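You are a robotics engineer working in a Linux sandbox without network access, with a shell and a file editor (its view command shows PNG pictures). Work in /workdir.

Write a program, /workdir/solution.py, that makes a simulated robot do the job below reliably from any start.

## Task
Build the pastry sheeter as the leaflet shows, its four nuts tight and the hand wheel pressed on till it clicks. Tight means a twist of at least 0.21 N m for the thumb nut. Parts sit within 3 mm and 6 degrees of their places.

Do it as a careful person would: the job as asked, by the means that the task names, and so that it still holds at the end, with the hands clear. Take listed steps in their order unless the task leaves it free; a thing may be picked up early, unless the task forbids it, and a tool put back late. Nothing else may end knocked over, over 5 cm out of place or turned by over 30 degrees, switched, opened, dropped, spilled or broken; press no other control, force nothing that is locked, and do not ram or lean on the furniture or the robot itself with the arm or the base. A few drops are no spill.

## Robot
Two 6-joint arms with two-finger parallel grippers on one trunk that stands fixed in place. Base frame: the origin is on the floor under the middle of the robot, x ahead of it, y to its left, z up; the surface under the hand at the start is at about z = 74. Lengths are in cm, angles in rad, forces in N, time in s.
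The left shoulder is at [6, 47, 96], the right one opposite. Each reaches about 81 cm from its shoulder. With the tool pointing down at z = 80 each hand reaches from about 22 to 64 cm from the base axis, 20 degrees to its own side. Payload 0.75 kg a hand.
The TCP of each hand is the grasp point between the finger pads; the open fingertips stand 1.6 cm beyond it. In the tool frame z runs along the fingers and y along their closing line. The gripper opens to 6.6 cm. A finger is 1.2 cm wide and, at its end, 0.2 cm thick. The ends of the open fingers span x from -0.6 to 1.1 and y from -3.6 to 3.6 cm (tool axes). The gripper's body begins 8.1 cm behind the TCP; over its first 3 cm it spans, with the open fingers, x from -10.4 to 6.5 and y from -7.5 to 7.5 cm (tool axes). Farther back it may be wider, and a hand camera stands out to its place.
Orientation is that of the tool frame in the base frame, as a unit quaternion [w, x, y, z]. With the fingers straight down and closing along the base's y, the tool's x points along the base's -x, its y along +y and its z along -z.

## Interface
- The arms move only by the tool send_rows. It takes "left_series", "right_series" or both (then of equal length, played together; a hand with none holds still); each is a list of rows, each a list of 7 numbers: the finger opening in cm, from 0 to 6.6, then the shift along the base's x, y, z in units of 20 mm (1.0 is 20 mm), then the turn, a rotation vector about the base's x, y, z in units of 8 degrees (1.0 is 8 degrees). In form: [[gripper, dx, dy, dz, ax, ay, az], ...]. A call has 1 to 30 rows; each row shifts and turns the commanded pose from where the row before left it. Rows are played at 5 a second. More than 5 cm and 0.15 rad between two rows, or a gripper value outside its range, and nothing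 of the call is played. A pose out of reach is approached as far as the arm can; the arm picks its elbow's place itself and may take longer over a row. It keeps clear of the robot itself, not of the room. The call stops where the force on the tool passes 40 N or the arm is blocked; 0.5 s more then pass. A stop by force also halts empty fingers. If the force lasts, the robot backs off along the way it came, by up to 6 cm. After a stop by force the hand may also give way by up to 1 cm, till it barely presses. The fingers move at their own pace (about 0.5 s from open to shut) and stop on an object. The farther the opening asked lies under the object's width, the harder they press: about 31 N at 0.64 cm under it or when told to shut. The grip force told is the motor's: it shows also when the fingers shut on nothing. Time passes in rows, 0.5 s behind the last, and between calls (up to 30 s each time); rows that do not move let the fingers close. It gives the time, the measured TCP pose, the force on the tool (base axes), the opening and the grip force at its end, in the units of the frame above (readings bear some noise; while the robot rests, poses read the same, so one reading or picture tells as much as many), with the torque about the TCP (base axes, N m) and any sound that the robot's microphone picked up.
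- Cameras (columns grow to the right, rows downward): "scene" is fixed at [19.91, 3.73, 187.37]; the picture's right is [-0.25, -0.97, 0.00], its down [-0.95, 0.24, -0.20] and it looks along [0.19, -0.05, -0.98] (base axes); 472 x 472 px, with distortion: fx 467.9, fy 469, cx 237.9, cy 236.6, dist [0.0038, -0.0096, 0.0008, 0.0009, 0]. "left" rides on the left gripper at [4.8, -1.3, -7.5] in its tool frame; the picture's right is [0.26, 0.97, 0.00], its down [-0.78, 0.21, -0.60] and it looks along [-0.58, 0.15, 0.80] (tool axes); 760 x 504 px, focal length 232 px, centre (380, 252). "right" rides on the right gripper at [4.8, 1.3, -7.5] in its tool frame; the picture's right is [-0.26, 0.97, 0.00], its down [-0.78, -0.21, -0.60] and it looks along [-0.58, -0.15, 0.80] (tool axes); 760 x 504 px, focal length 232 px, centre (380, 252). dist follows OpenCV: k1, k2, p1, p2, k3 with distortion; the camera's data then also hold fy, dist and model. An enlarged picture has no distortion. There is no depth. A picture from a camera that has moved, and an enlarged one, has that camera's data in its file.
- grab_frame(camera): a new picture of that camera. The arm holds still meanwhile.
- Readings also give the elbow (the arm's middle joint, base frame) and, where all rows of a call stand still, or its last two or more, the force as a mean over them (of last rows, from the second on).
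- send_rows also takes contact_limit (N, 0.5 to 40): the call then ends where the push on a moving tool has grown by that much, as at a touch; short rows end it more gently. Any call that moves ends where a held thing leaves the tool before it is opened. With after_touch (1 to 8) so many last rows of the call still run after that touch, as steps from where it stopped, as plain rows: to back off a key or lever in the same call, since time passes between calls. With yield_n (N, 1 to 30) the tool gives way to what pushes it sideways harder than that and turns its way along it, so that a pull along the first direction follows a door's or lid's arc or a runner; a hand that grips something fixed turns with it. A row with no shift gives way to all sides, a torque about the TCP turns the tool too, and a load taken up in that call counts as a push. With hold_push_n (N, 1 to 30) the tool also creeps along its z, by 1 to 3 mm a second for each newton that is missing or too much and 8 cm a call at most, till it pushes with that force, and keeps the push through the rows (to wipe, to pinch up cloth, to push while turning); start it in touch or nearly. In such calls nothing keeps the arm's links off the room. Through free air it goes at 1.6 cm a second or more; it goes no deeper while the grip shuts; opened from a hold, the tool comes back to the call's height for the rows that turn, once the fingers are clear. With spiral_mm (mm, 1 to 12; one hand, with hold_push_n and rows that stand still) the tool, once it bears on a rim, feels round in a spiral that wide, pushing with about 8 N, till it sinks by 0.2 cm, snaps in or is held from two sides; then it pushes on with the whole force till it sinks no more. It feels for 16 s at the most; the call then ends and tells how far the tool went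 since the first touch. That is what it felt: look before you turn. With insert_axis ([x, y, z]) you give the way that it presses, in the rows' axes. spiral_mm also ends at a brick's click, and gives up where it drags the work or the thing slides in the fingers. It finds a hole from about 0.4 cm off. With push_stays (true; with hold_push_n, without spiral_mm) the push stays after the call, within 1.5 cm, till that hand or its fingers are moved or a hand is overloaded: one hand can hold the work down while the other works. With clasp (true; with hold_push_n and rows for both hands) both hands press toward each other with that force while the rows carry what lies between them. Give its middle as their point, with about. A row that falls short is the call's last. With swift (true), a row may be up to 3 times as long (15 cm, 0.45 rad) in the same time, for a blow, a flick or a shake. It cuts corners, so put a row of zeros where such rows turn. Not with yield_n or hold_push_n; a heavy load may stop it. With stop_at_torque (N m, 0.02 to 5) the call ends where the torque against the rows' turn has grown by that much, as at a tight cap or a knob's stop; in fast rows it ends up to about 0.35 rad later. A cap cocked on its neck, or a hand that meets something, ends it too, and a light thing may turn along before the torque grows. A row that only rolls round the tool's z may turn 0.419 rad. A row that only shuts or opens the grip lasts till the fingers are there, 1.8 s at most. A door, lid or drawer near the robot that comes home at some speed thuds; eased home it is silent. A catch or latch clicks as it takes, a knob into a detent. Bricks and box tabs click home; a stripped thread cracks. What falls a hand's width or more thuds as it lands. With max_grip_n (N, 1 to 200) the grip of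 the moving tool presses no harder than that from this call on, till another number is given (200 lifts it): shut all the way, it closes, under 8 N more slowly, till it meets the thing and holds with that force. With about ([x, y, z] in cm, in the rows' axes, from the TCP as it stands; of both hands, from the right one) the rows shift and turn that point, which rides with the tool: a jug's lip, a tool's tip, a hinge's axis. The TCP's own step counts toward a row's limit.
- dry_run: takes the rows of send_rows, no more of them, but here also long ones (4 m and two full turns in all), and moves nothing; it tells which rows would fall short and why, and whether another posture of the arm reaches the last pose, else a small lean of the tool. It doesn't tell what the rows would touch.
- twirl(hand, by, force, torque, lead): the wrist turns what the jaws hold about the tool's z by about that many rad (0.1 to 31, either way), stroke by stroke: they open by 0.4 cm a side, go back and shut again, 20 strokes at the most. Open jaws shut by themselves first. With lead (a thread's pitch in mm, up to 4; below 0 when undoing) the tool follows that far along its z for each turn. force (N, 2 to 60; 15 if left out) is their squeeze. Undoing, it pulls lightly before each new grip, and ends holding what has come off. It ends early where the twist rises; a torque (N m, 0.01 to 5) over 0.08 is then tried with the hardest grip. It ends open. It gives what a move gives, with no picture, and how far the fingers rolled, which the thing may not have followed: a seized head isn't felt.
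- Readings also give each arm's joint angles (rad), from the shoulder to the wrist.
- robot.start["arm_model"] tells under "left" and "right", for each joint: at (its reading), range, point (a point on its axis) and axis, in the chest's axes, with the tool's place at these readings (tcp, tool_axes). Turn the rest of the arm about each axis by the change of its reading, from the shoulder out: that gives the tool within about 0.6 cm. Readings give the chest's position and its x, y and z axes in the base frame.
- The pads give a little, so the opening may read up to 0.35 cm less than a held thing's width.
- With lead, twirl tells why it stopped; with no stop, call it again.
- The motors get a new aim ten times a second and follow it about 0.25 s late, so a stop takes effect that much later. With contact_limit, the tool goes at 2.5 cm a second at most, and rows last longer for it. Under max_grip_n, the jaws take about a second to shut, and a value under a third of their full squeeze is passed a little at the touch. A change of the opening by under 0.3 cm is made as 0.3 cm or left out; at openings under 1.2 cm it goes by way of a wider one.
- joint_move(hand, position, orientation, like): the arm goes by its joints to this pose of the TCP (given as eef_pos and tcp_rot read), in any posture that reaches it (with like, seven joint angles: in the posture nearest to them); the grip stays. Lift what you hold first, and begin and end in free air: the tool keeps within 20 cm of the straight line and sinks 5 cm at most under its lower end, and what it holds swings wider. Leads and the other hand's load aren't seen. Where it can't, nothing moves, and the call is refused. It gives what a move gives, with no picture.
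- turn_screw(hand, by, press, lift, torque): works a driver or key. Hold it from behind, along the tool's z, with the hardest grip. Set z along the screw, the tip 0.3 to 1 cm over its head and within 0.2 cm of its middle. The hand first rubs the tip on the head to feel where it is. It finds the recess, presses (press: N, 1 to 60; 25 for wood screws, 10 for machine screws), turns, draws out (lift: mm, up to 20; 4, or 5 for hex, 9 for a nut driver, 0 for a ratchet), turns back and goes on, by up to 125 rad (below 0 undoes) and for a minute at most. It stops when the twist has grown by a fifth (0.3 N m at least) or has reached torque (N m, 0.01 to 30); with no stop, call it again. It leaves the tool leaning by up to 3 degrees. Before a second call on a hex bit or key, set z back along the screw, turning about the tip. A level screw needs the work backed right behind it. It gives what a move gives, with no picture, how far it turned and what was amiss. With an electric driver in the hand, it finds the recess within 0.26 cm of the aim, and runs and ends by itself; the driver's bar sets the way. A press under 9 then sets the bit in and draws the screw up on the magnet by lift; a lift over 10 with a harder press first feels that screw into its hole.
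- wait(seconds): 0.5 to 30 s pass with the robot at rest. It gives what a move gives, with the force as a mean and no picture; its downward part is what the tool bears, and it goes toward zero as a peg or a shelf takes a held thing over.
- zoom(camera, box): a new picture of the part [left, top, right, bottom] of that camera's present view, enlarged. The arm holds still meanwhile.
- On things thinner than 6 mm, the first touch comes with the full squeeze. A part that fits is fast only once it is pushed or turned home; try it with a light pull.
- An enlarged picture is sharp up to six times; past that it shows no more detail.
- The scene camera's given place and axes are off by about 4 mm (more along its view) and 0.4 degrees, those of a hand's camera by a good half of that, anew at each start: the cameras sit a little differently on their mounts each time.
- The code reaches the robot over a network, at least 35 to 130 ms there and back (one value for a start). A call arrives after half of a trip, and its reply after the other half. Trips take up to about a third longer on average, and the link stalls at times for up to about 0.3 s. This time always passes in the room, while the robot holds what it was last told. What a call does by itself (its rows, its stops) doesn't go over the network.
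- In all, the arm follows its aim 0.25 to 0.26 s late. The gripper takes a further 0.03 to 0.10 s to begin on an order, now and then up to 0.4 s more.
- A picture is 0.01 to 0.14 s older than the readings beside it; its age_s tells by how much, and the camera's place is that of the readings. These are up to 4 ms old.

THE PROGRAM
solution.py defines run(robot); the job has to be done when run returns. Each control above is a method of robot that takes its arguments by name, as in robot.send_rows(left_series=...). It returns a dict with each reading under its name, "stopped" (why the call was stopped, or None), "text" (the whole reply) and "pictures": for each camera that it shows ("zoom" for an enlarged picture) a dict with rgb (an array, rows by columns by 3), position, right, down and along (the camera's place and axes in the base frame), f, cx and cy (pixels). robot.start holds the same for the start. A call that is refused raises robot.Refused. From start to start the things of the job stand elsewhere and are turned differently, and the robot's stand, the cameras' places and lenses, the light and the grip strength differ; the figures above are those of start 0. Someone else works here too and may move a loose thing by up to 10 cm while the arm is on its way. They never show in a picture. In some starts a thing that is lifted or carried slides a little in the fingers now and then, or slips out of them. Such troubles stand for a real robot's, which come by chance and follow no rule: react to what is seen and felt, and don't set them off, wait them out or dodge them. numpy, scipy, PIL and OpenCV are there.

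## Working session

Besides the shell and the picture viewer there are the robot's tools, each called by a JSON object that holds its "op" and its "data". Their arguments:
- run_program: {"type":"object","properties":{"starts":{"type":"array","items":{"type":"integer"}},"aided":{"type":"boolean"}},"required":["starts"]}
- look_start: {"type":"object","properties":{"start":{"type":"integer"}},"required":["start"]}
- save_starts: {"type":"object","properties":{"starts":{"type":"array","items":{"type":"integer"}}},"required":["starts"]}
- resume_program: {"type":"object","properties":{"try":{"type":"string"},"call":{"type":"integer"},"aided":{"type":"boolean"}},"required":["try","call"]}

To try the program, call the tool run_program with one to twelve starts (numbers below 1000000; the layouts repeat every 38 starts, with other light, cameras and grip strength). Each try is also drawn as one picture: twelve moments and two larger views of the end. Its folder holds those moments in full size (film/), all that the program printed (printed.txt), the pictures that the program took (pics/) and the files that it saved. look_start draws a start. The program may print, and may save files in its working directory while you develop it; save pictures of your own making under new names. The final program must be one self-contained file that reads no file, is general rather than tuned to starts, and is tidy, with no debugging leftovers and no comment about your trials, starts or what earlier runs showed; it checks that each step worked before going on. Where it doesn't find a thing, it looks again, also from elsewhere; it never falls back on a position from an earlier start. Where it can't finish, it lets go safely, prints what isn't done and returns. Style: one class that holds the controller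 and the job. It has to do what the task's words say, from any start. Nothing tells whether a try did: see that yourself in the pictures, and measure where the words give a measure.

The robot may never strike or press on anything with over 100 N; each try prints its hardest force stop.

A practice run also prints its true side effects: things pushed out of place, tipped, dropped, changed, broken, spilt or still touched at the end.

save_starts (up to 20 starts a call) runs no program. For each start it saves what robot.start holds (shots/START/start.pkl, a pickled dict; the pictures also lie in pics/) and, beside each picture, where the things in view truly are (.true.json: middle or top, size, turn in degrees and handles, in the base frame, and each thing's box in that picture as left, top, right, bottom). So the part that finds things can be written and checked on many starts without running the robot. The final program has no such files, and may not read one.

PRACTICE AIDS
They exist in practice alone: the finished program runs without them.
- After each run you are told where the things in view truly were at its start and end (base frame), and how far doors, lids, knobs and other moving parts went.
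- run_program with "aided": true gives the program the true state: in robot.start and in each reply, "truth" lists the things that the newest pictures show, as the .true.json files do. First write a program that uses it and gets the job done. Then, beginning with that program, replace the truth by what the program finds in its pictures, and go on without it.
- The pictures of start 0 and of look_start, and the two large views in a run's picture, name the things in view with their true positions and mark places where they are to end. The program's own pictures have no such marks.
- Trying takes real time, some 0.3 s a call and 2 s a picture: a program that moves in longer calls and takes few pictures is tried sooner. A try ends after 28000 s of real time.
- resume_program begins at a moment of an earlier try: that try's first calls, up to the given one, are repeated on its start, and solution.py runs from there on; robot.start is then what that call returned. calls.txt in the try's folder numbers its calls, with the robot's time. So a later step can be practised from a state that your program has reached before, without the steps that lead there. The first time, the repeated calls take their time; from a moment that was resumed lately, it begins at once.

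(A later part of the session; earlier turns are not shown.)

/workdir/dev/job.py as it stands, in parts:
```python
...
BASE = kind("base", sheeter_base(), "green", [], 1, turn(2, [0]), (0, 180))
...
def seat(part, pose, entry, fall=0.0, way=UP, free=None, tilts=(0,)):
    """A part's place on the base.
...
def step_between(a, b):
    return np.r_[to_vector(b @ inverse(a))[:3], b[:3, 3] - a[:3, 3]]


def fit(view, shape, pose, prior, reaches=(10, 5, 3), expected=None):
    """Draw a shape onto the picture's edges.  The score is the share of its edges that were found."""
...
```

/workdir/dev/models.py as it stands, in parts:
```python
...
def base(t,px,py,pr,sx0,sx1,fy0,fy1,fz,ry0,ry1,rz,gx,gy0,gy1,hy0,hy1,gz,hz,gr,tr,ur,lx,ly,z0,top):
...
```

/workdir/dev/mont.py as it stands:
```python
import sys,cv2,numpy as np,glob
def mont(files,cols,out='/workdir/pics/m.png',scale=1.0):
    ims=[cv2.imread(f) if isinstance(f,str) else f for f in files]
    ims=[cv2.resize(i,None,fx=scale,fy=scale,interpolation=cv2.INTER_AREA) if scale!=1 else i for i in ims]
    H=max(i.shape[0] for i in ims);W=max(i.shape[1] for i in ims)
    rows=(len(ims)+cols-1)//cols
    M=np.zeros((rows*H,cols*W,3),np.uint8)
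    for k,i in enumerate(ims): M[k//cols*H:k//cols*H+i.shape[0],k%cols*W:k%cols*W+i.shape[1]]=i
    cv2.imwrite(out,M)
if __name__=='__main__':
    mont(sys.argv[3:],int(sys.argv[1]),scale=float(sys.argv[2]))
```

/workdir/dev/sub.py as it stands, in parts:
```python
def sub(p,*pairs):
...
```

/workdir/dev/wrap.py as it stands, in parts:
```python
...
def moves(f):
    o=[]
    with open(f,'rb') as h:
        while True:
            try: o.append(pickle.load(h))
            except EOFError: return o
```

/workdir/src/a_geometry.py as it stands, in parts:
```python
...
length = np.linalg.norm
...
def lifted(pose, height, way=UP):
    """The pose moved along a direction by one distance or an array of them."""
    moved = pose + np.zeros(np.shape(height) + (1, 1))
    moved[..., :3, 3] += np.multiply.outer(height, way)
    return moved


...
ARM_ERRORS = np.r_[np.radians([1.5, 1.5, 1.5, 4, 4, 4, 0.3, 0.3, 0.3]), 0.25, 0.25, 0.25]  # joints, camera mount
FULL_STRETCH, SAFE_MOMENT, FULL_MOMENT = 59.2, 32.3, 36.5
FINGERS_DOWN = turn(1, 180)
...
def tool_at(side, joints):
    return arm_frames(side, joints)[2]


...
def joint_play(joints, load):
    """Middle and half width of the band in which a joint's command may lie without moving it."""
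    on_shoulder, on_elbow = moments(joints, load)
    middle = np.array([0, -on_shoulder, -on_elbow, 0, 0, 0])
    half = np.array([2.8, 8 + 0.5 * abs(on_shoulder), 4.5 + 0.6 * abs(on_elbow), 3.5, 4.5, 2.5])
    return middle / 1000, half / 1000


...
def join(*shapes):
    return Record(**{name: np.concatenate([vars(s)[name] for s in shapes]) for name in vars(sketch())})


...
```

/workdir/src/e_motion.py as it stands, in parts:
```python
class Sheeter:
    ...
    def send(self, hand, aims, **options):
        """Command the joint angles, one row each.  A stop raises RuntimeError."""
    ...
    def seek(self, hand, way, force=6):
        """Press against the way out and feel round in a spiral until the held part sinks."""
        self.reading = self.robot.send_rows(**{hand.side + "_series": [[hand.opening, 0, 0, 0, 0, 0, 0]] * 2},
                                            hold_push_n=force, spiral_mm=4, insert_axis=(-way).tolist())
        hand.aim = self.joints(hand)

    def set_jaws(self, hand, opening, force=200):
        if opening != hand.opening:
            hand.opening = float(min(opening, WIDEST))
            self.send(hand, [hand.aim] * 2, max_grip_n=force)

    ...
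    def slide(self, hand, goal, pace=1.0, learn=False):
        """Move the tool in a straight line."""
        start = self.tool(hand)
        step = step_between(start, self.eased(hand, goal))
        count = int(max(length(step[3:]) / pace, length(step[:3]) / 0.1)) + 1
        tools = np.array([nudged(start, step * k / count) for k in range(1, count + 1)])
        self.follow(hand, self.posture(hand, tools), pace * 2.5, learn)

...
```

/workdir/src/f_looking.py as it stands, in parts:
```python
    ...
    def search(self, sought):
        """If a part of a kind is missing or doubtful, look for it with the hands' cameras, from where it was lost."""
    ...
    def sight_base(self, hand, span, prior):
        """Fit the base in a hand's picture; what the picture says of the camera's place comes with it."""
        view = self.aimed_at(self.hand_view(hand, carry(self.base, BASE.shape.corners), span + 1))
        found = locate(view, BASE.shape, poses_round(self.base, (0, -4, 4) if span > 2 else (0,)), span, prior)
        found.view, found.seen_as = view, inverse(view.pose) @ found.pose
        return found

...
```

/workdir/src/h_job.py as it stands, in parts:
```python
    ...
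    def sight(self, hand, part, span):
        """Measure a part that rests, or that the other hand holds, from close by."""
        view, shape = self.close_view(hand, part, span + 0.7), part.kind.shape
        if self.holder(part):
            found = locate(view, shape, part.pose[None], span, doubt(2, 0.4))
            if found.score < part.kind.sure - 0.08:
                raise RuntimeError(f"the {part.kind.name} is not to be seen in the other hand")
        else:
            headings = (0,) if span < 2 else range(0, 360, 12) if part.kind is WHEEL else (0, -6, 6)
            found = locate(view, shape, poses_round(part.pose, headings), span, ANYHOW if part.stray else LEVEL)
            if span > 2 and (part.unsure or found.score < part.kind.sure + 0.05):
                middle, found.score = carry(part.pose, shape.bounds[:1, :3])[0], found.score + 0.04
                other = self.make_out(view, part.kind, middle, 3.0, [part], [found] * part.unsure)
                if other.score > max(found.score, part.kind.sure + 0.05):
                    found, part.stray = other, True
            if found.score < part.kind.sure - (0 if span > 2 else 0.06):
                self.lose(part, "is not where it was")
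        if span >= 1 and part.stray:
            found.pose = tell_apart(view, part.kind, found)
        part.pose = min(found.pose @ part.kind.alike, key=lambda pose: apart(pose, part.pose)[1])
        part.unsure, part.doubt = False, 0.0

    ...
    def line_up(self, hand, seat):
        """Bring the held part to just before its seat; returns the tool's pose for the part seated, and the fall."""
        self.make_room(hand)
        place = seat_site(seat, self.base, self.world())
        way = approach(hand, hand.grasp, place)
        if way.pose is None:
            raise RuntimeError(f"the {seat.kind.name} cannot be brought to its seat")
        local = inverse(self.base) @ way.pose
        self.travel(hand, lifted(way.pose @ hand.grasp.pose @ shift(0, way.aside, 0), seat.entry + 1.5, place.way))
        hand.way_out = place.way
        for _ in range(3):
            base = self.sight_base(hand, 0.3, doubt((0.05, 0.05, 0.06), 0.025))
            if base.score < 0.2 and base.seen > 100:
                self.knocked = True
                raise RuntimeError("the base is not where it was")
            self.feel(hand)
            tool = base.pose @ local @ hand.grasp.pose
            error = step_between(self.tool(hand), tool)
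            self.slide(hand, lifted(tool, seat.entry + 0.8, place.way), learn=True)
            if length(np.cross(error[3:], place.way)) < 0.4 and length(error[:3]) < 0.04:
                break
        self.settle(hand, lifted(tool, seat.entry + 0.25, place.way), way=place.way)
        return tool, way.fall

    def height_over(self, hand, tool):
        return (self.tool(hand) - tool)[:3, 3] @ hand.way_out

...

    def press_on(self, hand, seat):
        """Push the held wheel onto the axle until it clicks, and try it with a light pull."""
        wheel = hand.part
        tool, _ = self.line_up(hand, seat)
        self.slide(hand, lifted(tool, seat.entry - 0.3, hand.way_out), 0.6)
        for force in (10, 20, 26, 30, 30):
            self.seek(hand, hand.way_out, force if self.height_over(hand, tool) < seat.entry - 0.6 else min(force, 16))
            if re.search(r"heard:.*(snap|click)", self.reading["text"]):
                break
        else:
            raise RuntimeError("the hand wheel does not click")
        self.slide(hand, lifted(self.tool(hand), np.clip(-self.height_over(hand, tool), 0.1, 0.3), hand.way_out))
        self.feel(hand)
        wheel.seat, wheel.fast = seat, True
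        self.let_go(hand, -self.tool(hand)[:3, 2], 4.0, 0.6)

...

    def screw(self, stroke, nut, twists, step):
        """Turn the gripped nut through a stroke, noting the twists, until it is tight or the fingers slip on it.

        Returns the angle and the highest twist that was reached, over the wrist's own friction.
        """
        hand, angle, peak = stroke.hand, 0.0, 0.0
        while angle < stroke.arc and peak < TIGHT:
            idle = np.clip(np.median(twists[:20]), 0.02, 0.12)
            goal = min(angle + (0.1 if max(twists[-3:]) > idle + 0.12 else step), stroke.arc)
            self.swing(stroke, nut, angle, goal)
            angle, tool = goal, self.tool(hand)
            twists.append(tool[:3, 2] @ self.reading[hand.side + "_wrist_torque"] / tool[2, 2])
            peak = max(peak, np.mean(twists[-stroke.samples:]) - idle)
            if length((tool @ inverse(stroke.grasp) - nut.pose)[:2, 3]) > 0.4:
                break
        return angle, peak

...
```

```bash
cd /workdir; awk '($1>=553 && $1<=574) || ($1>=612 && $1<=624)' runs/044_start22/log.txt | cut -c1-120; echo; awk '($1>=600 && $1<=619) || ($1>=636 && $1<=642)' runs/044_start32/log.txt | cut -c1-120; echo; awk '($1>=688 && $1<=697) || ($1>=714 && $1<=720)|| ($1>=737 && $1<=746)' runs/044_start20/log.txt | cut -c1-120; cd dev; cat > t_k.py <<'E'
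from wrap import *
import glob
X=[];Y=[]
for f in glob.glob('../runs/044*/moves.pkl'):
    x=[];y=[]
    for m in moves(f):
        q=m['q']; T=tool_at(m['side'],q+1e-5*np.eye(7,6,-1)); J=np.array([step_between(T[0],t) for t in T[1:]])/1e-5
        x.append(m['aims'][-1]-q-joint_play(q,0)[0]); y.append(-J@np.r_[m['T'],np.array(m['F'])/100])
    x,y=np.array(x),np.array(y); dx,dy=np.diff(x,axis=0),np.diff(y,axis=0)
    print(f[8:19],[round(float(np.median((dy[:,j]/dx[:,j])[np.abs(dx[:,j])>np.percentile(np.abs(dx[:,j]),70)])),1) for j in range(6)],np.percentile(np.abs(y),90,axis=0))
E
python t_k.py 2>/dev/null
```

```text
    553 feel hand whee sc 0.67 n 168 mm[ 0.  -0.3  0.3] deg[ 0.1 -0.1 -0.1]
553 m18 plan hand wheel 0s cost 5.3 right -0.0/+30 
    557 sight_base base sc 0.49 n 179 mm[-0.2 -1.4 -0.4] deg[-0.  0.  0.]
    558 feel hand whee sc 0.59 n 168 mm[-0.1 -0.  -3.8] deg[-1.1  1.6 -3.5]
    559 slide [ 0.3  0.8 -0.9] F[ 14.   3. -11.] d44.7
    560 sight_base base sc 0.48 n 178 mm[-0.2 -0.7 -0.5] deg[ 0.  0. -0.]
    561 feel hand whee sc 0.57 n 168 mm[-0.2  0.3  0.2] deg[-0.1  0.  -0.4]
    562 slide [-0.8  0.1 -0.2] F[ 14.   5. -10.] d44.7
    564 settle 2 mm[-0.1  0.5 -0.6] deg[ 0.   0.3 -0.4]
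    565 slide [ 1.5 -1.8  0.6] F[-11.  -8.   6.] d45.1
    566 SEEK [ 1.5 11.2 12.9] [-3.   2.8 -0.4]
    567 SEEK [-1.   5.1  4.6] [-1.8  0.7 -0.4]
    568 SEEK [12.8  5.6 11.6] [-0.5 -0.1 -1. ]
    569 SEEK [-0.1  0.1  0.1] [-0.1 -1.2 -3.4]
    570 SEEK [-0.3  0.3 -0.2] [-0.  -0.4  1. ]
570 m27 RECOVER [2.62, 2.23]
    571 slide [-13.2  20.    8.7] F[14.  6. -8.] d44.8
    572 feel hand whee sc 0.24 n 150 mm[ -1.7  -2.5 -19.9] deg[-2.   5.9 -0.1]
    573 feel hand whee sc 0.39 n 225 mm[13.7  9.6 23.2] deg[ 38.2 -55.4  -1.4]
    612 feel hand whee sc 0.68 n 145 mm[-0.5 -0.5  0.1] deg[ 0.  -0.1 -0. ]
612 m28 plan hand wheel 0s cost 4.5 right +0.1/+30 
    616 sight_base base sc 0.56 n 188 mm[ 0.3 -0.6 -0.9] deg[-0.   0.1 -0. ]
    617 feel hand whee sc 0.53 n 145 mm[ 0.1 -0.4 -0.1] deg[-0.1  0.1 -0.1]
    618 slide [ 1.2 -0.7 -0.7] F[-13.  -4.   5.] d45.4
    619 settle 1 mm[ 0.4  0.4 -0.2] deg[-0.1  0.2 -0.1]
    620 slide [-0.4  0.5 -0.1] F[-11.  -6.   6.] d45.8
    621 SEEK [-0.5 20.6  1. ] [-2.1  1.4 -2.7]
    622 slide [0.1 2.1 0.5] F[ 14.   9. -17.] d46.0
    623 feel hand whee sc 0.57 n 140 mm[ 1.3 -0.2  0.1] deg[ 0.6 -2.3 -0.3]

    603 sight_base base sc 0.73 n 76 mm[ 0.1 -0.1 -0. ] deg[ 0.  0. -0.]
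    604 feel hand whee sc 0.65 n 170 mm[ 0.6 -0.3 -0.8] deg[-0.1 -0.2 -0. ]
    605 slide [-0.1  0.5 -0.4] F[-17.   7.   4.] d50.7
    610 settle 5 mm[-0.  -0.2 -0.1] deg[0.2 0.2 0.4]
    611 slide [ 0.1  0.6 -0.4] F[-12.   6.   5.] d50.9
    612 SEEK [ -1.8 -20.8  -0.5] [1.  0.3 0.6]
    613 SEEK [ 0.2 -0.3 -0.1] [ 0.9  0.2 -0.2]
    614 SEEK [-0.2 -0.2  0.1] [1.  0.2 0. ]
    615 SEEK [-0.1 -0.3  0.2] [0.9 0.3 0.1]
    616 SEEK [ 0.3 -0.4 -0.1] [ 0.8  0.4 -0. ]
616 m23 RECOVER [2.31, 2.56]
    617 slide [ 5.7 -2.7 14.7] F[19. -9. -7.] d51.4
    618 feel hand whee sc 0.60 n 172 mm[-1.3 -0.6  0.7] deg[-0.7  2.  -1.2]
    636 slide [ 1.3  0.6 -1.9] F[-16.   6.   4.] d51.0
    637 settle 1 mm[ 0.3 -0.1 -0.4] deg[-0.   0.2 -0.1]
    638 slide [ 1.1  2.5 -0.4] F[-18.   9.   4.] d51.2
    639 SEEK [ -3.3 -24.4  -0.9] [ 0.9 -0.2  1.7]
    640 slide [-0.4 -1.5  1.2] F[ -3.   0. -12.] d51.4
    641 feel hand whee sc 0.61 n 167 mm[-1.1 -0.5  0.9] deg[1.  0.9 0.1]

    688 sight_base base sc 0.43 n 30 mm[ 1.7 -2.1 -0.1] deg[ 0. -0.  0.]
    689 feel thumb nut sc 0.77 n 74 mm[ 0.2 -0.  -1.1] deg[0. 0. 0.]
    690 slide [-0.8  0.4 -2.3] F[10. 22. -2.] d55.1
    692 settle 2 mm[1.4 0.2 1. ] deg[-0.1 -0.  -0. ]
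    693 slide [1.2 1.3 7.8] F[-0.  0.  7.] d54.8
    694 SEEK [ 1.   0.7 -6.2] [ 0.3 -0.3  0.2]
    695 feel thumb nut sc 0.76 n 72 mm[ 0.7 -0.1 -0.1] deg[-0.2  1.3  0. ]
695 m26 RECOVER [3.37, 2.64]
    696 slide [ 1.   3.  14.4] F[-0. -0. -8.] d55.5
    697 feel thumb nut sc 0.78 n 73 mm[-0.1  0.1 -0.4] deg[-0.2 -0.3 -0. ]
    714 feel thumb nut sc 0.77 n 73 mm[-0.3  0.1 -0.2] deg[ 0.1  0.  -0. ]
    715 slide [-0.3 -0.1 -4.5] F[11. 23. -3.] d54.7
    715 settle 0 mm[-0.4  0.1 -1. ] deg[-0.2  0.4 -0. ]
    716 slide [-0.2  1.   6.2] F[-1. -1.  8.] d54.5
    717 SEEK [ 2.1  0.1 -5.9] [ 1.8 -1.1  2.3]
    718 feel thumb nut sc 0.76 n 75 mm[ 0.4 -0.  -0.2] deg[-0.2  2.2  0. ]
718 m28 RECOVER [3.37, 2.64]
    719 slide [ 2.2  3.2 13.7] F[ 1. -2. -9.] d54.6
    720 feel thumb nut sc 0.79 n 74 mm[ 0.1  0.1 -0.5] deg[-0.1 -0.3 -0. ]
    737 feel thumb nut sc 0.80 n 74 mm[-0.7  0.  -0.4] deg[0.2 0.1 0. ]
    738 slide [-0.3 -0.9 -3.6] F[2. 3. 4.] d54.4
    741 settle 3 mm[0.8 0.6 0.8] deg[-0.   0.1 -0.1]
    742 slide [0.  0.2 2.1] F[3. 4. 6.] d54.1
    743 feel thumb nut sc 0.76 n 74 mm[ 0.3 -0.1 -0.7] deg[-0.1  0.2  0. ]
    746 check_seated thumb nut sc 0.76 n 91 mm[-0.8  0.4  0.7] deg[-0.1 -0.2  0. ]
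746 m29 DONE cpu 146
044_start32 [23.5, 58.2, 239.9, 4.1, 59.6, 1.2] [1.48 4.58 5.73 0.53 4.45 0.08]
044_start20 [45.7, 75.5, 380.8, 4.2, 2.7, 1.2] [0.86 4.18 5.1  0.43 3.65 0.08]
044_start25 [32.1, 64.7, 265.7, 9.5, -1.4, 1.2] [1.09 4.14 5.42 0.38 3.85 0.08]
044_start22 [63.6, 62.3, 250.5, 4.2, 36.6, 1.2] [1.41 4.25 5.35 0.5  3.93 0.07]
```

```bash
cd /workdir/dev; cat > t_k.py <<'E'
from wrap import *
import glob
for f in sorted(glob.glob('../runs/04[12]*/moves.pkl')):
    out=[]
    for m in moves(f):
        q=m['q']; T=tool_at(m['side'],q+1e-5*np.eye(7,6,-1)); J=np.array([step_between(T[0],t) for t in T[1:]])/1e-5
        x=m['aims'][-1]-q-joint_play(q,0)[0]; y=-J@np.r_[m['T'],np.array(m['F'])/100]
        if abs(x[0])>0.03: out.append('%s %d mrad %s Nm %s F %s'%(f[8:19],m['n'],(x*1e3).round(),y.round(1),np.round(m['F'])))
    print('\n'.join(out[::max(1,len(out)//3)][:4]))
E
python t_k.py 2>/dev/null
```

```text
041_start22 68 mrad [-34.   0.   0. -10.   0.  14.] Nm [-5.3 -0.3 -0.4 -0.7 -0.1  0.1] F [ 5.  6. -0.]
041_start22 71 mrad [-68.   0.   1. -21.  -1.  11.] Nm [-10.6  -0.8  -0.3  -1.6   0.2   0.1] F [13.  9. -2.]
041_start22 74 mrad [-101.   -1.    6.  -23.  -13.   15.] Nm [-15.3  -1.9  -1.8  -2.1  -1.    0.3] F [16. 16. -2.]
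041_start22 77 mrad [-138.   -2.    8.  -21.  -12.   17.] Nm [0.3 1.2 2.3 0.2 1.  0. ] F [ 6. -7.  1.]
041_start23 61 mrad [-31.   1.  -2. -13.   1.   2.] Nm [-5.   0.2  0.1 -1.6  0.3  0.1] F [ 7.  8. -1.]
041_start23 91 mrad [-54.   0.  -1. -34.  -3.   1.] Nm [-8.6 -2.6 -4.7 -3.  -2.   0.1] F [ 6. 22. -5.]
041_start23 120 mrad [101.  -2.   4.  29.  -2.  -8.] Nm [14.7 -4.4 -5.   3.6 -2.2 -0.2] F [-24. -12.  -6.]
041_start29 71 mrad [-38.   0.  -2. -24.  -1.   0.] Nm [-5.6 -2.7 -3.5 -1.7 -1.2  0.1] F [ 4. 14. -5.]
041_start29 74 mrad [-61.  -0.  -1. -42.  -5.  -0.] Nm [-9.7 -1.6 -3.7 -3.6 -2.   0. ] F [10. 21. -2.]
041_start29 77 mrad [-97.   1.  -3. -41.  -4.  -2.] Nm [-13.4  -0.9  -0.7  -4.9  -0.4   0. ] F [22. 17. -1.]
041_start29 80 mrad [-130.   -0.   -1.  -49.   -2.    1.] Nm [-0.5  3.5  5.3 -0.1  2.2 -0.1] F [  9. -10.   6.]
041_start9/ 61 mrad [31.  0.  0. 12. -1. -4.] Nm [ 5.  -1.4 -1.9  1.5 -0.5 -0.1] F [  3. -11.  -3.]
041_start9/ 65 mrad [62. -1.  2. 44. -2. -7.] Nm [ 9.8 -0.3  0.1  3.3  0.1 -0.1] F [ 14. -15.  -1.]
041_start9/ 69 mrad [108.  -2.   3.  49.  -3.  -2.] Nm [14.9 -0.  -0.1  5.5  0.   0. ] F [ 20. -24.  -1.]
042_start29 70 mrad [-34.   0.  -0.  -6.  -4.   6.] Nm [-5.7 -0.8 -0.3 -0.7 -1.   0.2] F [10.  6. -2.]
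042_start29 76 mrad [-101.    2.   -3.  -21.   -9.    1.] Nm [-15.1  -2.4  -2.3  -2.2  -4.    0.1] F [26. 20. -4.]
042_start29 96 mrad [-69.   2.  -2. -10.  -4.  -3.] Nm [-11.   -2.1  -2.   -1.3  -2.7   0.3] F [18. 15. -4.]
042_start29 102 mrad [-132.   -0.    3.  -13.  -15.   -5.] Nm [ 0.  -0.1  0.3 -0.   0.1  0. ] F [ 1. -1. -0.]
042_start9/ 60 mrad [ 32.  -2.   4. -13.  -7.   2.] Nm [ 5.4 -1.7  0.7 -0.4 -1.6 -0.2] F [13. -4. -6.]
042_start9/ 63 mrad [ 51.  -3.   1. -14. -19.  -7.] Nm [ 7.4 -2.5  1.7 -0.3 -1.6 -0.2] F [ 21.  -3. -10.]
042_start9/ 66 mrad [ 85.  -5.   3. -14. -18.  -5.] Nm [13.4 -0.7 -0.1 -0.9 -4.8 -0. ] F [ 24. -17.  -2.]
042_start9/ 69 mrad [120.  -5.   1. -13. -20.  -9.] Nm [ 0.9 -0.8 -0.6 -0.3 -0.4 -0.1] F [ 1. -2. -2.]
```

```bash
cd /workdir/dev; cat > t_nut.py <<'E'
import re,glob,numpy as np
rows=[]
for f in sorted(glob.glob('../runs/03[678]*/log.txt')+glob.glob('../runs/04[3-9]*/log.txt')):
    cur=None
    for l in open(f):
        m=re.match(r'\s+(\d+) sight_base base sc (\S+) n (\d+) mm\[(.*?)\]',l)
        if m:
            if cur is None or int(m[1])>cur['n']+4: cur=dict(f=f.split('/')[2].replace('_start','/'),S=[],seek=0,miss=0,part=None,first=int(m[1])); rows.append(cur)
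            cur['n']=int(m[1]); cur['S'].append((float(m[2]),int(m[3]),*map(float,m[4].split()[:2])))
        elif cur:
            m=re.match(r'\s+(\d+) feel (\S+ \S+)',l)
            if m and int(m[1])==cur['n']+1: cur['part']=m[2]
            if 'SEEK' in l: cur['seek']+=1
            if 'missed its' in l or 'does not' in l: cur['miss']=1
            if ' plan ' in l: cur=None
rows=[r for r in rows if r['part']]
for lo,hi in((0,40),(40,70),(70,120),(120,999)):
    R=[r for r in rows if lo<=r['S'][-1][1]<hi and r['part']!='hand whee']; sh=[np.hypot(*r['S'][-1][2:]) for r in R]
    print(lo,hi,len(R),'shift',np.percentile(sh,(50,90,100)).round(1),'seek',sum(r['seek']>0 for r in R),'miss',sum(r['miss'] for r in R))
for r in rows:
    if r['miss'] or np.hypot(*r['S'][-1][2:])>1.6: print(r['f'],r['first'],r['part'],r['S'],r['seek'],r['miss'])
E
python t_nut.py; cd ..; python dev/mont.py 3 0.6 runs/044_start20/ov/0688_sight_base.jpg runs/044_start20/ov/0713_sight_base.jpg runs/044_start20/ov/0736_sight_base.jpg runs/044_start20/ov/0695_feel.jpg runs/044_start22/ov/0561_feel.jpg runs/044_start22/ov/0560_sight_base.jpg
```

```text
0 40 36 shift [0.  2.4 2.7] seek 12 miss 4
40 70 16 shift [0.3 0.5 2.7] seek 5 miss 0
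70 120 68 shift [0.3 1.  2.3] seek 11 miss 0
120 999 124 shift [0.4 1.1 2.5] seek 27 miss 1
036/7 1380 hand whee [(0.44, 143, -1.5, -1.2)] 2 0
036/8 75 dough bed [(0.52, 345, -1.9, -0.3), (0.55, 334, -1.8, -0.4)] 0 0
036/8 254 black blo [(0.62, 235, -1.6, 0.1)] 1 0
038/1 353 long-axle sc [(0.73, 85, -2.3, -0.1)] 0 0
038/1 569 thumb nut [(0.55, 23, -1.7, 0.1)] 1 0
038/1 846 thumb nut [(0.58, 31, -0.3, -2.5)] 0 0
038/10 299 black blo [(0.41, 279, -1.8, 0.2)] 1 0
038/10 430 red block [(0.52, 151, -2.0, -0.1)] 1 0
038/10 592 white blo [(0.61, 108, -1.2, -0.5), (0.5, 107, -1.8, -0.4)] 0 0
038/10 679 thumb nut [(0.6, 107, -1.9, 0.1)] 0 0
038/10 960 thumb nut [(0.6, 23, 0.0, -2.1)] 1 1
038/10 1470 hand whee [(0.32, 158, -0.2, 1.7), (0.35, 164, -2.4, 2.1)] 2 0
043/16 143 dough bed [(0.59, 47, 2.2, -1.6)] 1 0
043/16 259 black blo [(0.46, 222, -0.1, -0.6)] 3 1
043/16 597 bridge pl [(0.0, 0, 0.0, 0.0)] 3 1
043/22 263 black blo [(0.69, 117, -1.6, 0.4)] 1 0
043/25 94 dough bed [(0.48, 78, -1.7, -0.2)] 0 0
043/25 690 hand whee [(0.56, 176, 0.1, -0.2), (0.53, 179, 0.0, -0.3)] 5 1
043/25 721 hand whee [(0.53, 142, -0.0, -0.1), (0.51, 168, -0.1, 0.0)] 5 1
043/25 751 hand whee [(0.58, 106, -0.0, 0.2)] 5 1
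043/25 778 hand whee [(0.52, 106, -2.0, -0.1), (0.5, 131, -1.9, -0.1), (0.49, 143, -2.1, 0.0)] 5 1
043/25 834 hand whee [(0.39, 207, -2.3, 1.7)] 0 0
043/25 870 hand whee [(0.48, 110, -2.5, 2.0)] 5 1
043/25 897 hand whee [(0.49, 79, -2.6, 2.1), (0.31, 58, -2.7, 2.3)] 5 1
043/25 945 hand whee [(0.46, 132, -2.9, 2.2), (0.36, 101, -2.8, 2.4)] 5 1
044/20 177 dough gui [(0.47, 233, -1.2, 1.2)] 0 0
044/20 688 thumb nut [(0.43, 30, 1.7, -2.1)] 1 1
044/20 713 thumb nut [(0.55, 29, 1.6, -2.0)] 1 1
044/22 557 hand whee [(0.49, 179, -0.2, -1.4), (0.48, 178, -0.2, -0.7)] 5 1
044/22 646 thumb nut [(0.33, 37, 2.1, 0.1), (0.48, 20, -2.2, -2.0), (0.38, 35, 2.2, 0.1)] 1 0
044/32 117 dough bed [(0.51, 256, 1.8, -0.3), (0.51, 258, 2.0, -0.3)] 0 0
044/32 194 dough gui [(0.38, 138, 0.1, -2.5)] 1 0
044/32 603 hand whee [(0.73, 76, 0.1, -0.1)] 5 1
044/32 759 thumb nut [(0.65, 28, 1.5, 2.2)] 1 0
```

View /workdir/pics/m.png

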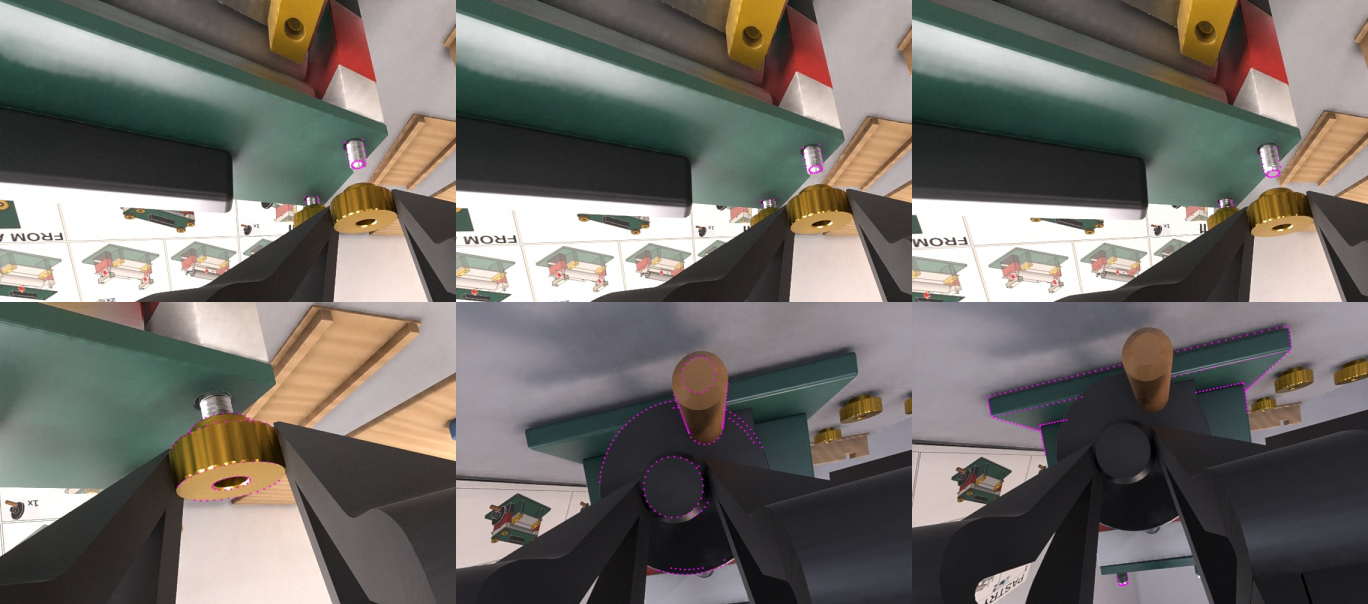

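```bash
cd /workdir/dev && export OMP_NUM_THREADS=1 OPENBLAS_NUM_THREADS=1 && grep -m1 survey ../runs/044_start32/log.txt; awk '$1>=474 && $1<=492' ../runs/044_start32/log.txt | grep -v "slide\|settle" | cut -c1-110; awk '$1>=296 && $1<=313' ../runs/044_start20/log.txt | cut -c1-110; grep -B7 "do not get round" ../runs/044_start25/log.txt | cut -c1-110;  cat > e.py <<'E'
from sub import sub
sub('a_geometry.py',('FULL_STRETCH, SAFE_MOMENT','STIFFNESS = np.array([155, 196, 196, 90, 90, 30])  # N m per rad\nFULL_STRETCH, SAFE_MOMENT'))
sub('e_motion.py',
('''    def set_jaws(''','''    def thrust(self, hand, force):
        """Press for a moment, each joint bearing just its share of the force so that none strains against another."""
        joints = self.joints(hand)
        tips = tool_at(hand.side, joints + 1e-5 * np.eye(7, 6, -1))[:, :3, 3]
        give = (tips[1:] - tips[0]) / 1e-3 @ force / STIFFNESS
        idle = joints + joint_play(joints, 0.0)[0]
        shares = np.interp(np.arange(13), (0, 5, 8, 12), (0, 1, 1, 0))
        with suppress(RuntimeError):
            self.send(hand, [*np.linspace(hand.aim, idle, 3)[1:], *(idle + np.outer(shares, give))])

    def set_jaws('''))
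sub('f_looking.py',
('''        found.view, found.seen_as = view''','''        found = fit(view, BASE.shape, found.pose, prior, (4, 3), self.base)
        found.view, found.seen_as = view'''))
sub('h_job.py',
('if span > 2 and (part.unsure or found.score','if span > 2 and (part.unsure or part.stray and found.score'),
('tool = base.pose @ local @ hand.grasp.pose','tool = (base.pose if base.seen > 50 else self.base) @ local @ hand.grasp.pose'),
(('''    def press_on(''','''        self.slide(hand, lifted(self.tool(hand), np.clip'''),'''    def clicked(self):
        return re.search(r"heard:.*(snap|click)", self.reading["text"])

    def press_on(self, hand, seat):
        """Push the held wheel onto the axle until it clicks, and try it with a light pull."""
        tool, _ = self.line_up(hand, seat)
        wheel, way = hand.part, hand.way_out
        self.slide(hand, lifted(tool, seat.entry - 0.3, way), 0.6)
        for force in (10, 20, 26, 30, 30):
            self.seek(hand, way, force if self.height_over(hand, tool) < seat.entry - 0.6 else 10)
            if not self.clicked() and self.height_over(hand, tool) < 0.7:
                self.thrust(hand, -min(force + 10, 35) * way)
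            if self.clicked():
                break
            if length(np.cross(step_between(tool, self.tool(hand))[3:], way)) > 0.8:
                raise RuntimeError("the hand wheel has missed the axle")
        else:
            raise RuntimeError("the hand wheel does not click")
'''),
('0.1, 0.3), hand.way_out))','0.1, 0.3), way))'))
sub('/workdir/dev/wrap.py',
('''    def screw(s''','''    def thrust(s,hand,f):
        t=s.tool(hand); super().thrust(hand,f); print('    %d SEEK thrust %.0f %s %s'%(s.robot.n,length(f),(step_between(t,s.tool(hand))[3:]*10).round(1),np.degrees(step_between(t,s.tool(hand))[:3]).round(1)))
    def screw(s'''))
E
python e.py && ../mk.sh
```

```text
61 m2 survey brpl(45,-30) dobe(50,27) dobe(59,27) loro(31,26)?2 shro(39,25)?1 hawh(59,-18) rebl(32,-28) rebl(33,-33) blbl(33,-19) blbl(33,-8) whbl(36,-43) whbl(73,16)?2 dogu(55,-29) dogu(56,-39) thnu(30,-2) thnu(37,1) thnu(36,9) thnu(36,-13)
    474 check_seated white blo sc 0.83 n 142 mm[-0.7  0.1 -0.5] deg[-0.7  0.2 -0.3]
474 m16 plan white block 1s cost 46.9 left +1.6/+49~ via [38. -7. 74.] table
    479 sight white blo sc 0.18 n 190 mm[10.8 -7.8  0.9] deg[ 0.1  0.1 -6.7]
    479 MAKE_OUT white blo r3 sc 0.58 n 143 at [75.2 18.8 78.1] up 94/176 2s
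479 m17 plan white block 1s cost 18.9 left +3.0/+90~ via [38. 10. 86.] -3.2/+15
    484 sight white blo sc 0.71 n 120 mm[ 0.1 16.  10.7] deg[ 7.7 -4.6 -0.9]
484 m17 plan white block 1s cost 17.0 left +3.0/+90~ via [30. 10. 86.] -3.2/+15
    486 sight white blo sc 0.61 n 105 mm[-4.9 -1.8  6. ] deg[-1.5  0.8 -7.4]
    488 sight white blo sc 0.42 n 148 mm[-0.7 -0.3  0.4] deg[ 1.   0.3 -0.4]
    297 check_seated long-axle sc 0.71 n 184 mm[ 2.  -1.1 11. ] deg[ 0.  -6.6 -0. ]
297 m10 plan long-axle roller 4s None
297 m10 NUDGE coax long-axle roller
    300 settle 1 mm[ 1.5 -0.8 -2.7] deg[0.3 0.4 0.2]
    301 slide [ 1.2 -1.3  5.6] F[ 6. -5. 12.] d51.1
    302 slide [-0.2 -4.1  6.1] F[ 12. -15.  -3.] d50.2
    303 slide [-0.7 -0.4  1.2] F[ 0.  2. -9.] d52.1
    304 check_seated long-axle sc 0.76 n 125 mm[ 1.9 -0.9 11.3] deg[ 0.  -5.6 -0.2]
304 m11 plan long-axle roller 4s None
304 m11 NUDGE coax long-axle roller
    306 settle 1 mm[ 0.8  0.  -1.4] deg[ 0.1  0.3 -0.2]
    307 slide [0.9 0.1 5.2] F[-6.  7.  9.] d51.1
    308 slide [ 0.6 -2.4  4.3] F[ 11. -12.  -2.] d50.2
    309 slide [ 0.3 -1.2  0.1] F[ 0.  2. -8.] d52.1
    310 check_seated long-axle sc 0.73 n 137 mm[-0.1 -0.5  0.5] deg[-0.   0.1  0.1]
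310 m11 plan red block 0s cost 1.7 right +0.0/-10 
    470 slide [ 0.4 -0.1 -1. ] F[-6. -8.  5.] d35.8
472 m16 plan white block 0s cost 10.6 left +1.6/-25 
    478 sight white blo sc 0.77 n 152 mm[ 0.4  1.2 -2.4] deg[ 0.2  0.  -0.2]
    479 slide [ 3.4 -4.7 -2.3] F[ 2. -6.  5.] d57.0
    480 sight white blo sc 0.70 n 154 mm[-0.2 -0.3  0.1] deg[ 0.1 -0.   0.1]
    485 settle 5 mm[-11.8   2.9  -2.2] deg[-0.5 -1.7  0.3]
    486 slide [ 4.1 -7.7  9.2] F[ 2. -5.  4.] d57.1
Trouble: the fingers do not get round the white block
```

```bash
cd /workdir/dev && export OMP_NUM_THREADS=1 OPENBLAS_NUM_THREADS=1 && python - <<'E'
from wrap import *
for m in moves('../runs/044_start25/moves.pkl'):
    if 476<=m['n']<=487 or 503<=m['n']<=512: T=tool_at(m['side'],m['q']); print(m['n'],m['side'][0],m['who'][2][:6],'q',m['q'],'cmd-q',((m['aims'][-1]-m['q'])*1e3).round(),'F',np.round(m['F']),T[:3,3].round(1))
E
sed -n '/^def off_the_robot/,/^def /p' job.py; grep -A2 "^48[2-5]" ../runs/044_start25/calls.txt | cut -c1-200 | head -5; cd ..; python dev/mont.py 2 0.7 runs/044_start25/ov/0478_sight.jpg runs/044_start25/ov/0480_sight.jpg
```

```text
476 l pick q [-1.19  0.99  0.75 -0.21  1.02  0.44] cmd-q [ -2. -55.  87. -10. -76.  16.] F [-10.  27.   1.] [ 27.1 -15.   84.1]
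477 l pick q [-1.19  0.99  0.78 -0.22  0.96  0.45] cmd-q [ -8. -65.  99.  -5. -72.  15.] F [  4. -10.   4.] [ 27.2 -15.5  83.6]
479 l slide q [-1.19  1.06  0.8  -0.24  0.9   0.47] cmd-q [ -7. -54.  94.  -7. -66.  10.] F [ 2. -6.  5.] [ 26.9 -15.   78.6]
481 l slide q [-1.19  1.06  0.8  -0.24  0.89  0.47] cmd-q [ -3. -86.  85.  -8. -58.  13.] F [ 3. -7. -5.] [ 26.8 -15.2  78.6]
482 l slide q [-1.19  1.06  0.8  -0.24  0.88  0.47] cmd-q [ -3. -87.  82.  -9. -49.  12.] F [ 11. -26.  -8.] [ 26.8 -15.3  78.4]
483 l slide q [-1.19  1.05  0.82 -0.24  0.86  0.49] cmd-q [ -1. -76.  62.  -1. -28.   0.] F [ 11. -30.  -8.] [ 26.8 -15.3  78.6]
484 l slide q [-1.19  1.05  0.83 -0.24  0.84  0.49] cmd-q [ -3. -69.  53.  -0. -11.  -1.] F [ 12. -28.  -7.] [ 27.  -15.4  78.8]
485 l slide q [-1.19  1.05  0.84 -0.24  0.84  0.49] cmd-q [  1. -67.  49.  -2.  -5.   2.] F [ 10. -29.  -7.] [ 26.9 -15.5  78.9]
486 l slide q [-1.19  1.06  0.85 -0.25  0.81  0.49] cmd-q [ -2. -12.  38.   1.  -7.   1.] F [ 2. -5.  4.] [ 27.  -15.3  77.6]
487 l slide q [-1.19  1.01  0.79 -0.23  0.89  0.47] cmd-q [ -2. -66.  34.   1.  -3.  -2.] F [ 1. -2. -8.] [ 27.4 -16.1  82.4]
504 l slide q [-1.2   1.01  0.9  -0.23  0.84  0.48] cmd-q [-1. -4. -7. -1. -5. -2.] F [-0.  1.  4.] [ 26.4 -14.4  78.7]
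506 l slide q [-1.19  1.04  0.88 -0.25  0.83  0.49] cmd-q [  1. -11.  -8.  -1.  -1.   4.] F [-5.  9.  3.] [ 26.8 -14.7  78.1]
507 l slide q [-1.19  1.03  0.88 -0.24  0.85  0.49] cmd-q [ -1. -53.   0.  -2.  -6.   2.] F [ 11. -27.  -7.] [ 26.4 -14.4  77.9]
508 l slide q [-1.19  1.03  0.88 -0.24  0.83  0.49] cmd-q [  4. -45. -14.  -4.   1.   7.] F [-1.  3. -6.] [ 26.6 -14.8  78.6]
509 l slide q [-1.19  1.04  0.88 -0.24  0.84  0.48] cmd-q [  4. -13.   1.  -2.   2.   7.] F [-1.  1.  3.] [ 26.6 -14.6  78. ]
510 l slide q [-1.19  1.06  0.88 -0.25  0.81  0.49] cmd-q [ 4. -9.  4. -6. -4.  5.] F [ 0. -3.  4.] [ 26.6 -14.6  76.6]
511 l slide q [-1.19  1.07  0.87 -0.25  0.81  0.5 ] cmd-q [  1. -11.  -1.  -3. -12.  -1.] F [-10.  23.   5.] [ 26.7 -14.5  76. ]
512 l slide q [-1.19  1.06  0.89 -0.25  0.8   0.5 ] cmd-q [ -2. -46.  -6.  -0.   0.  -6.] F [ 12. -28.  -8.] [ 26.6 -14.6  76.2]
def off_the_robot(points):
    """How far points lie outside the zone that the robot keeps free round its platform and its shoulders."""
    x, y, z = np.moveaxis(points, -1, 0)
    return np.minimum(np.maximum(x - 18.5, z - 84.4), np.maximum(np.hypot(x - 6, np.abs(y) - 47) - 9.8, z - 104))


def clearance(shape, poses, world, care=3.0, floor=TABLE):
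482 700.0 s send_rows
483 700.9 s send_rows
484 702.1 s send_rows
485 703.2 s send_rows
486 704.8 s send_rows
```

```bash
cd /workdir/dev && export OMP_NUM_THREADS=1 OPENBLAS_NUM_THREADS=1 && python - <<'E'
from wrap import *
import glob
for f in sorted(glob.glob('../runs/044*/moves.pkl')):
  for side in ('left','right'):
    o=[]
    for m in moves(f):
        T=tool_at(m['side'],m['q'])
        if m['side']==side and T[0,3]<13 and T[2,3]>98:
            A=tool_at(side,m['aims'][-1]-joint_play(m['q'],0)[0]); s=step_between(A,T); o.append('%d:%.0f/%.1f'%(m['n'],10*length(s[3:]),np.degrees(length(s[:3]))))
    print(f[12:19],side[0],' '.join(o[::1+len(o)//14]))
for m in moves('../runs/044_start25/moves.pkl'):
    if 380<=m['n']<=476 and m['side']=='left': T=tool_at(m['side'],m['q']); print(m['n'],m['who'][2][:6],m['held'],'cmd-q',((m['aims'][-1]-m['q'])*1e3).round(),T[:3,3].round())
E
grep SHORT ../runs/044*/log.txt | head
```

```text
start20 l 3:2/0.5 33:3/0.6 137:5/0.7 241:4/0.7 311:5/0.5 359:5/0.5 416:6/0.8 502:2/0.2 529:3/0.7 621:3/0.7 671:3/0.7
start20 r 4:3/0.8 85:2/0.4 240:4/0.3 358:5/0.6 467:4/0.7 501:4/0.5 620:5/0.2 698:18/1.7
start22 l 3:2/0.6 31:3/0.3 114:5/0.7 174:5/0.7 199:5/1.0 255:5/0.9 308:6/1.1 364:6/1.1 424:7/1.0 483:7/1.1 511:3/0.9 695:2/0.1
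start22 r 4:3/0.7 48:3/0.4 115:3/0.3 173:5/0.1 200:5/0.1 254:4/0.4 309:3/0.6 363:4/1.0 425:3/0.7 482:5/0.5 512:5/0.5 575:29/2.6 694:4/0.7
start25 l 3:5/1.0 28:5/0.3 115:3/0.6 232:4/0.7 312:3/0.3 363:3/0.3 420:5/1.0 475:5/1.2 489:13/1.4 533:9/1.2 662:9/1.3 715:4/0.4
start25 r 4:1/0.9 45:3/0.7 116:2/0.7 231:3/0.4 313:3/0.4 362:4/0.6 421:3/0.4 474:4/0.4 534:2/0.1 661:3/0.1 716:3/0.2
start32 l 3:3/0.9 113:4/0.5 179:5/0.4 244:3/0.2 308:6/0.8 358:4/0.7 417:8/0.9 497:6/0.5 620:16/1.5
start32 r 4:4/0.9 154:3/0.4 209:16/1.5 278:6/0.8 329:8/0.3 385:9/0.9 442:7/0.3 599:4/0.3
380 slide red block cmd-q [ 3. -7.  4.  0. -6.  0.] [39. 11. 92.]
381 slide red block cmd-q [  2.  -7.   9.  -4. -12.   5.] [39. 11. 92.]
382 slide red block cmd-q [  4.  -3.   7.  -1. -12.  -0.] [39. 11. 91.]
383 slide red block cmd-q [  4.  -8.  15.   4. -17.   1.] [39. 11. 90.]
384 slide red block cmd-q [ -1.  -7.  10.   5. -13.  -0.] [39. 11. 88.]
385 slide red block cmd-q [ -0.  -4.   6.   9. -11.  -4.] [39. 11. 85.]
386 slide red block cmd-q [  0.  -4.   5.   8.  -8. -10.] [39. 11. 84.]
387 let_go None cmd-q [-0. -3.  5. 10. -5. -7.] [39. 11. 84.]
388 slide None cmd-q [ -2. -47.   1.   1.  -9.  -3.] [39. 11. 93.]
390 pick None cmd-q [ -2. -47.   2.   1. -10.  -3.] [39. 11. 93.]
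391 pick None cmd-q [ 11. -28.   8.  -4.  -4.   4.] [33. 32. 84.]
392 pick None cmd-q [  7.   8.   7.  -9. -12.   9.] [33. 32. 83.]
394 slide None cmd-q [ 5.  5.  6. -6. -9.  8.] [34. 32. 81.]
396 slide None cmd-q [-0.  2.  6. -3. -8.  7.] [34. 32. 80.]
397 slide None cmd-q [ 1.  2.  4. -0. -6.  2.] [34. 32. 79.]
398 slide None cmd-q [-2.  0.  5.  1. -8. -8.] [34. 33. 78.]
399 pick None cmd-q [ 1.  1.  3. -3. -3.  0.] [34. 33. 78.]
400 slide short-axle roller cmd-q [ -1. -35. -13.  -3.  -1.  -3.] [34. 33. 81.]
402 line_u short-axle roller cmd-q [  8. -38. -13.  -6.  -1.   5.] [34. 32. 96.]
403 line_u short-axle roller cmd-q [ -1. -15. -13.   6. -12.  -2.] [38.  2. 96.]
404 line_u short-axle roller cmd-q [  4. -12.  -5.  -2.  -6.   5.] [37.  3. 88.]
407 slide short-axle roller cmd-q [  7. -56.   1.  -0. -13.   1.] [37.  3. 88.]
408 slide short-axle roller cmd-q [  2. -15.  -3.  -2.   1.   5.] [38.  3. 87.]
409 slide short-axle roller cmd-q [ -3. -54. -17.   5.  -1.  -7.] [38.  3. 87.]
410 slide short-axle roller cmd-q [ 0. -7. -8.  0.  1.  2.] [38.  3. 87.]
411 slide short-axle roller cmd-q [ -0. -31. -11.  -1.  -6.   4.] [38.  2. 87.]
412 slide short-axle roller cmd-q [  0. -32.  -5.   1.  -4.  -0.] [38.  3. 87.]
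413 slide short-axle roller cmd-q [ 3. -5. -6. -9. -2. 12.] [38.  3. 86.]
414 slide short-axle roller cmd-q [  4.  -5. -14.  -9.   1.  10.] [38.  3. 85.]
415 slide short-axle roller cmd-q [ 4. -2. -9. -6. -2.  7.] [38.  2. 85.]
416 let_go None cmd-q [ 4. -2. -9. -6. -2.  7.] [38.  2. 85.]
417 slide None cmd-q [  0. -48.   2.   1.  -1.  -3.] [38.  2. 89.]
419 park None cmd-q [  1. -45.  -4.  -3.   5.   3.] [38.  2. 92.]
420 park None cmd-q [-20. -31.  17.   9. -13. -15.] [ 10.  23. 101.]
475 pick None cmd-q [-21. -31.  17.  13. -13. -17.] [ 10.  23. 101.]
476 pick None cmd-q [ -2. -55.  87. -10. -76.  16.] [ 27. -15.  84.]
```

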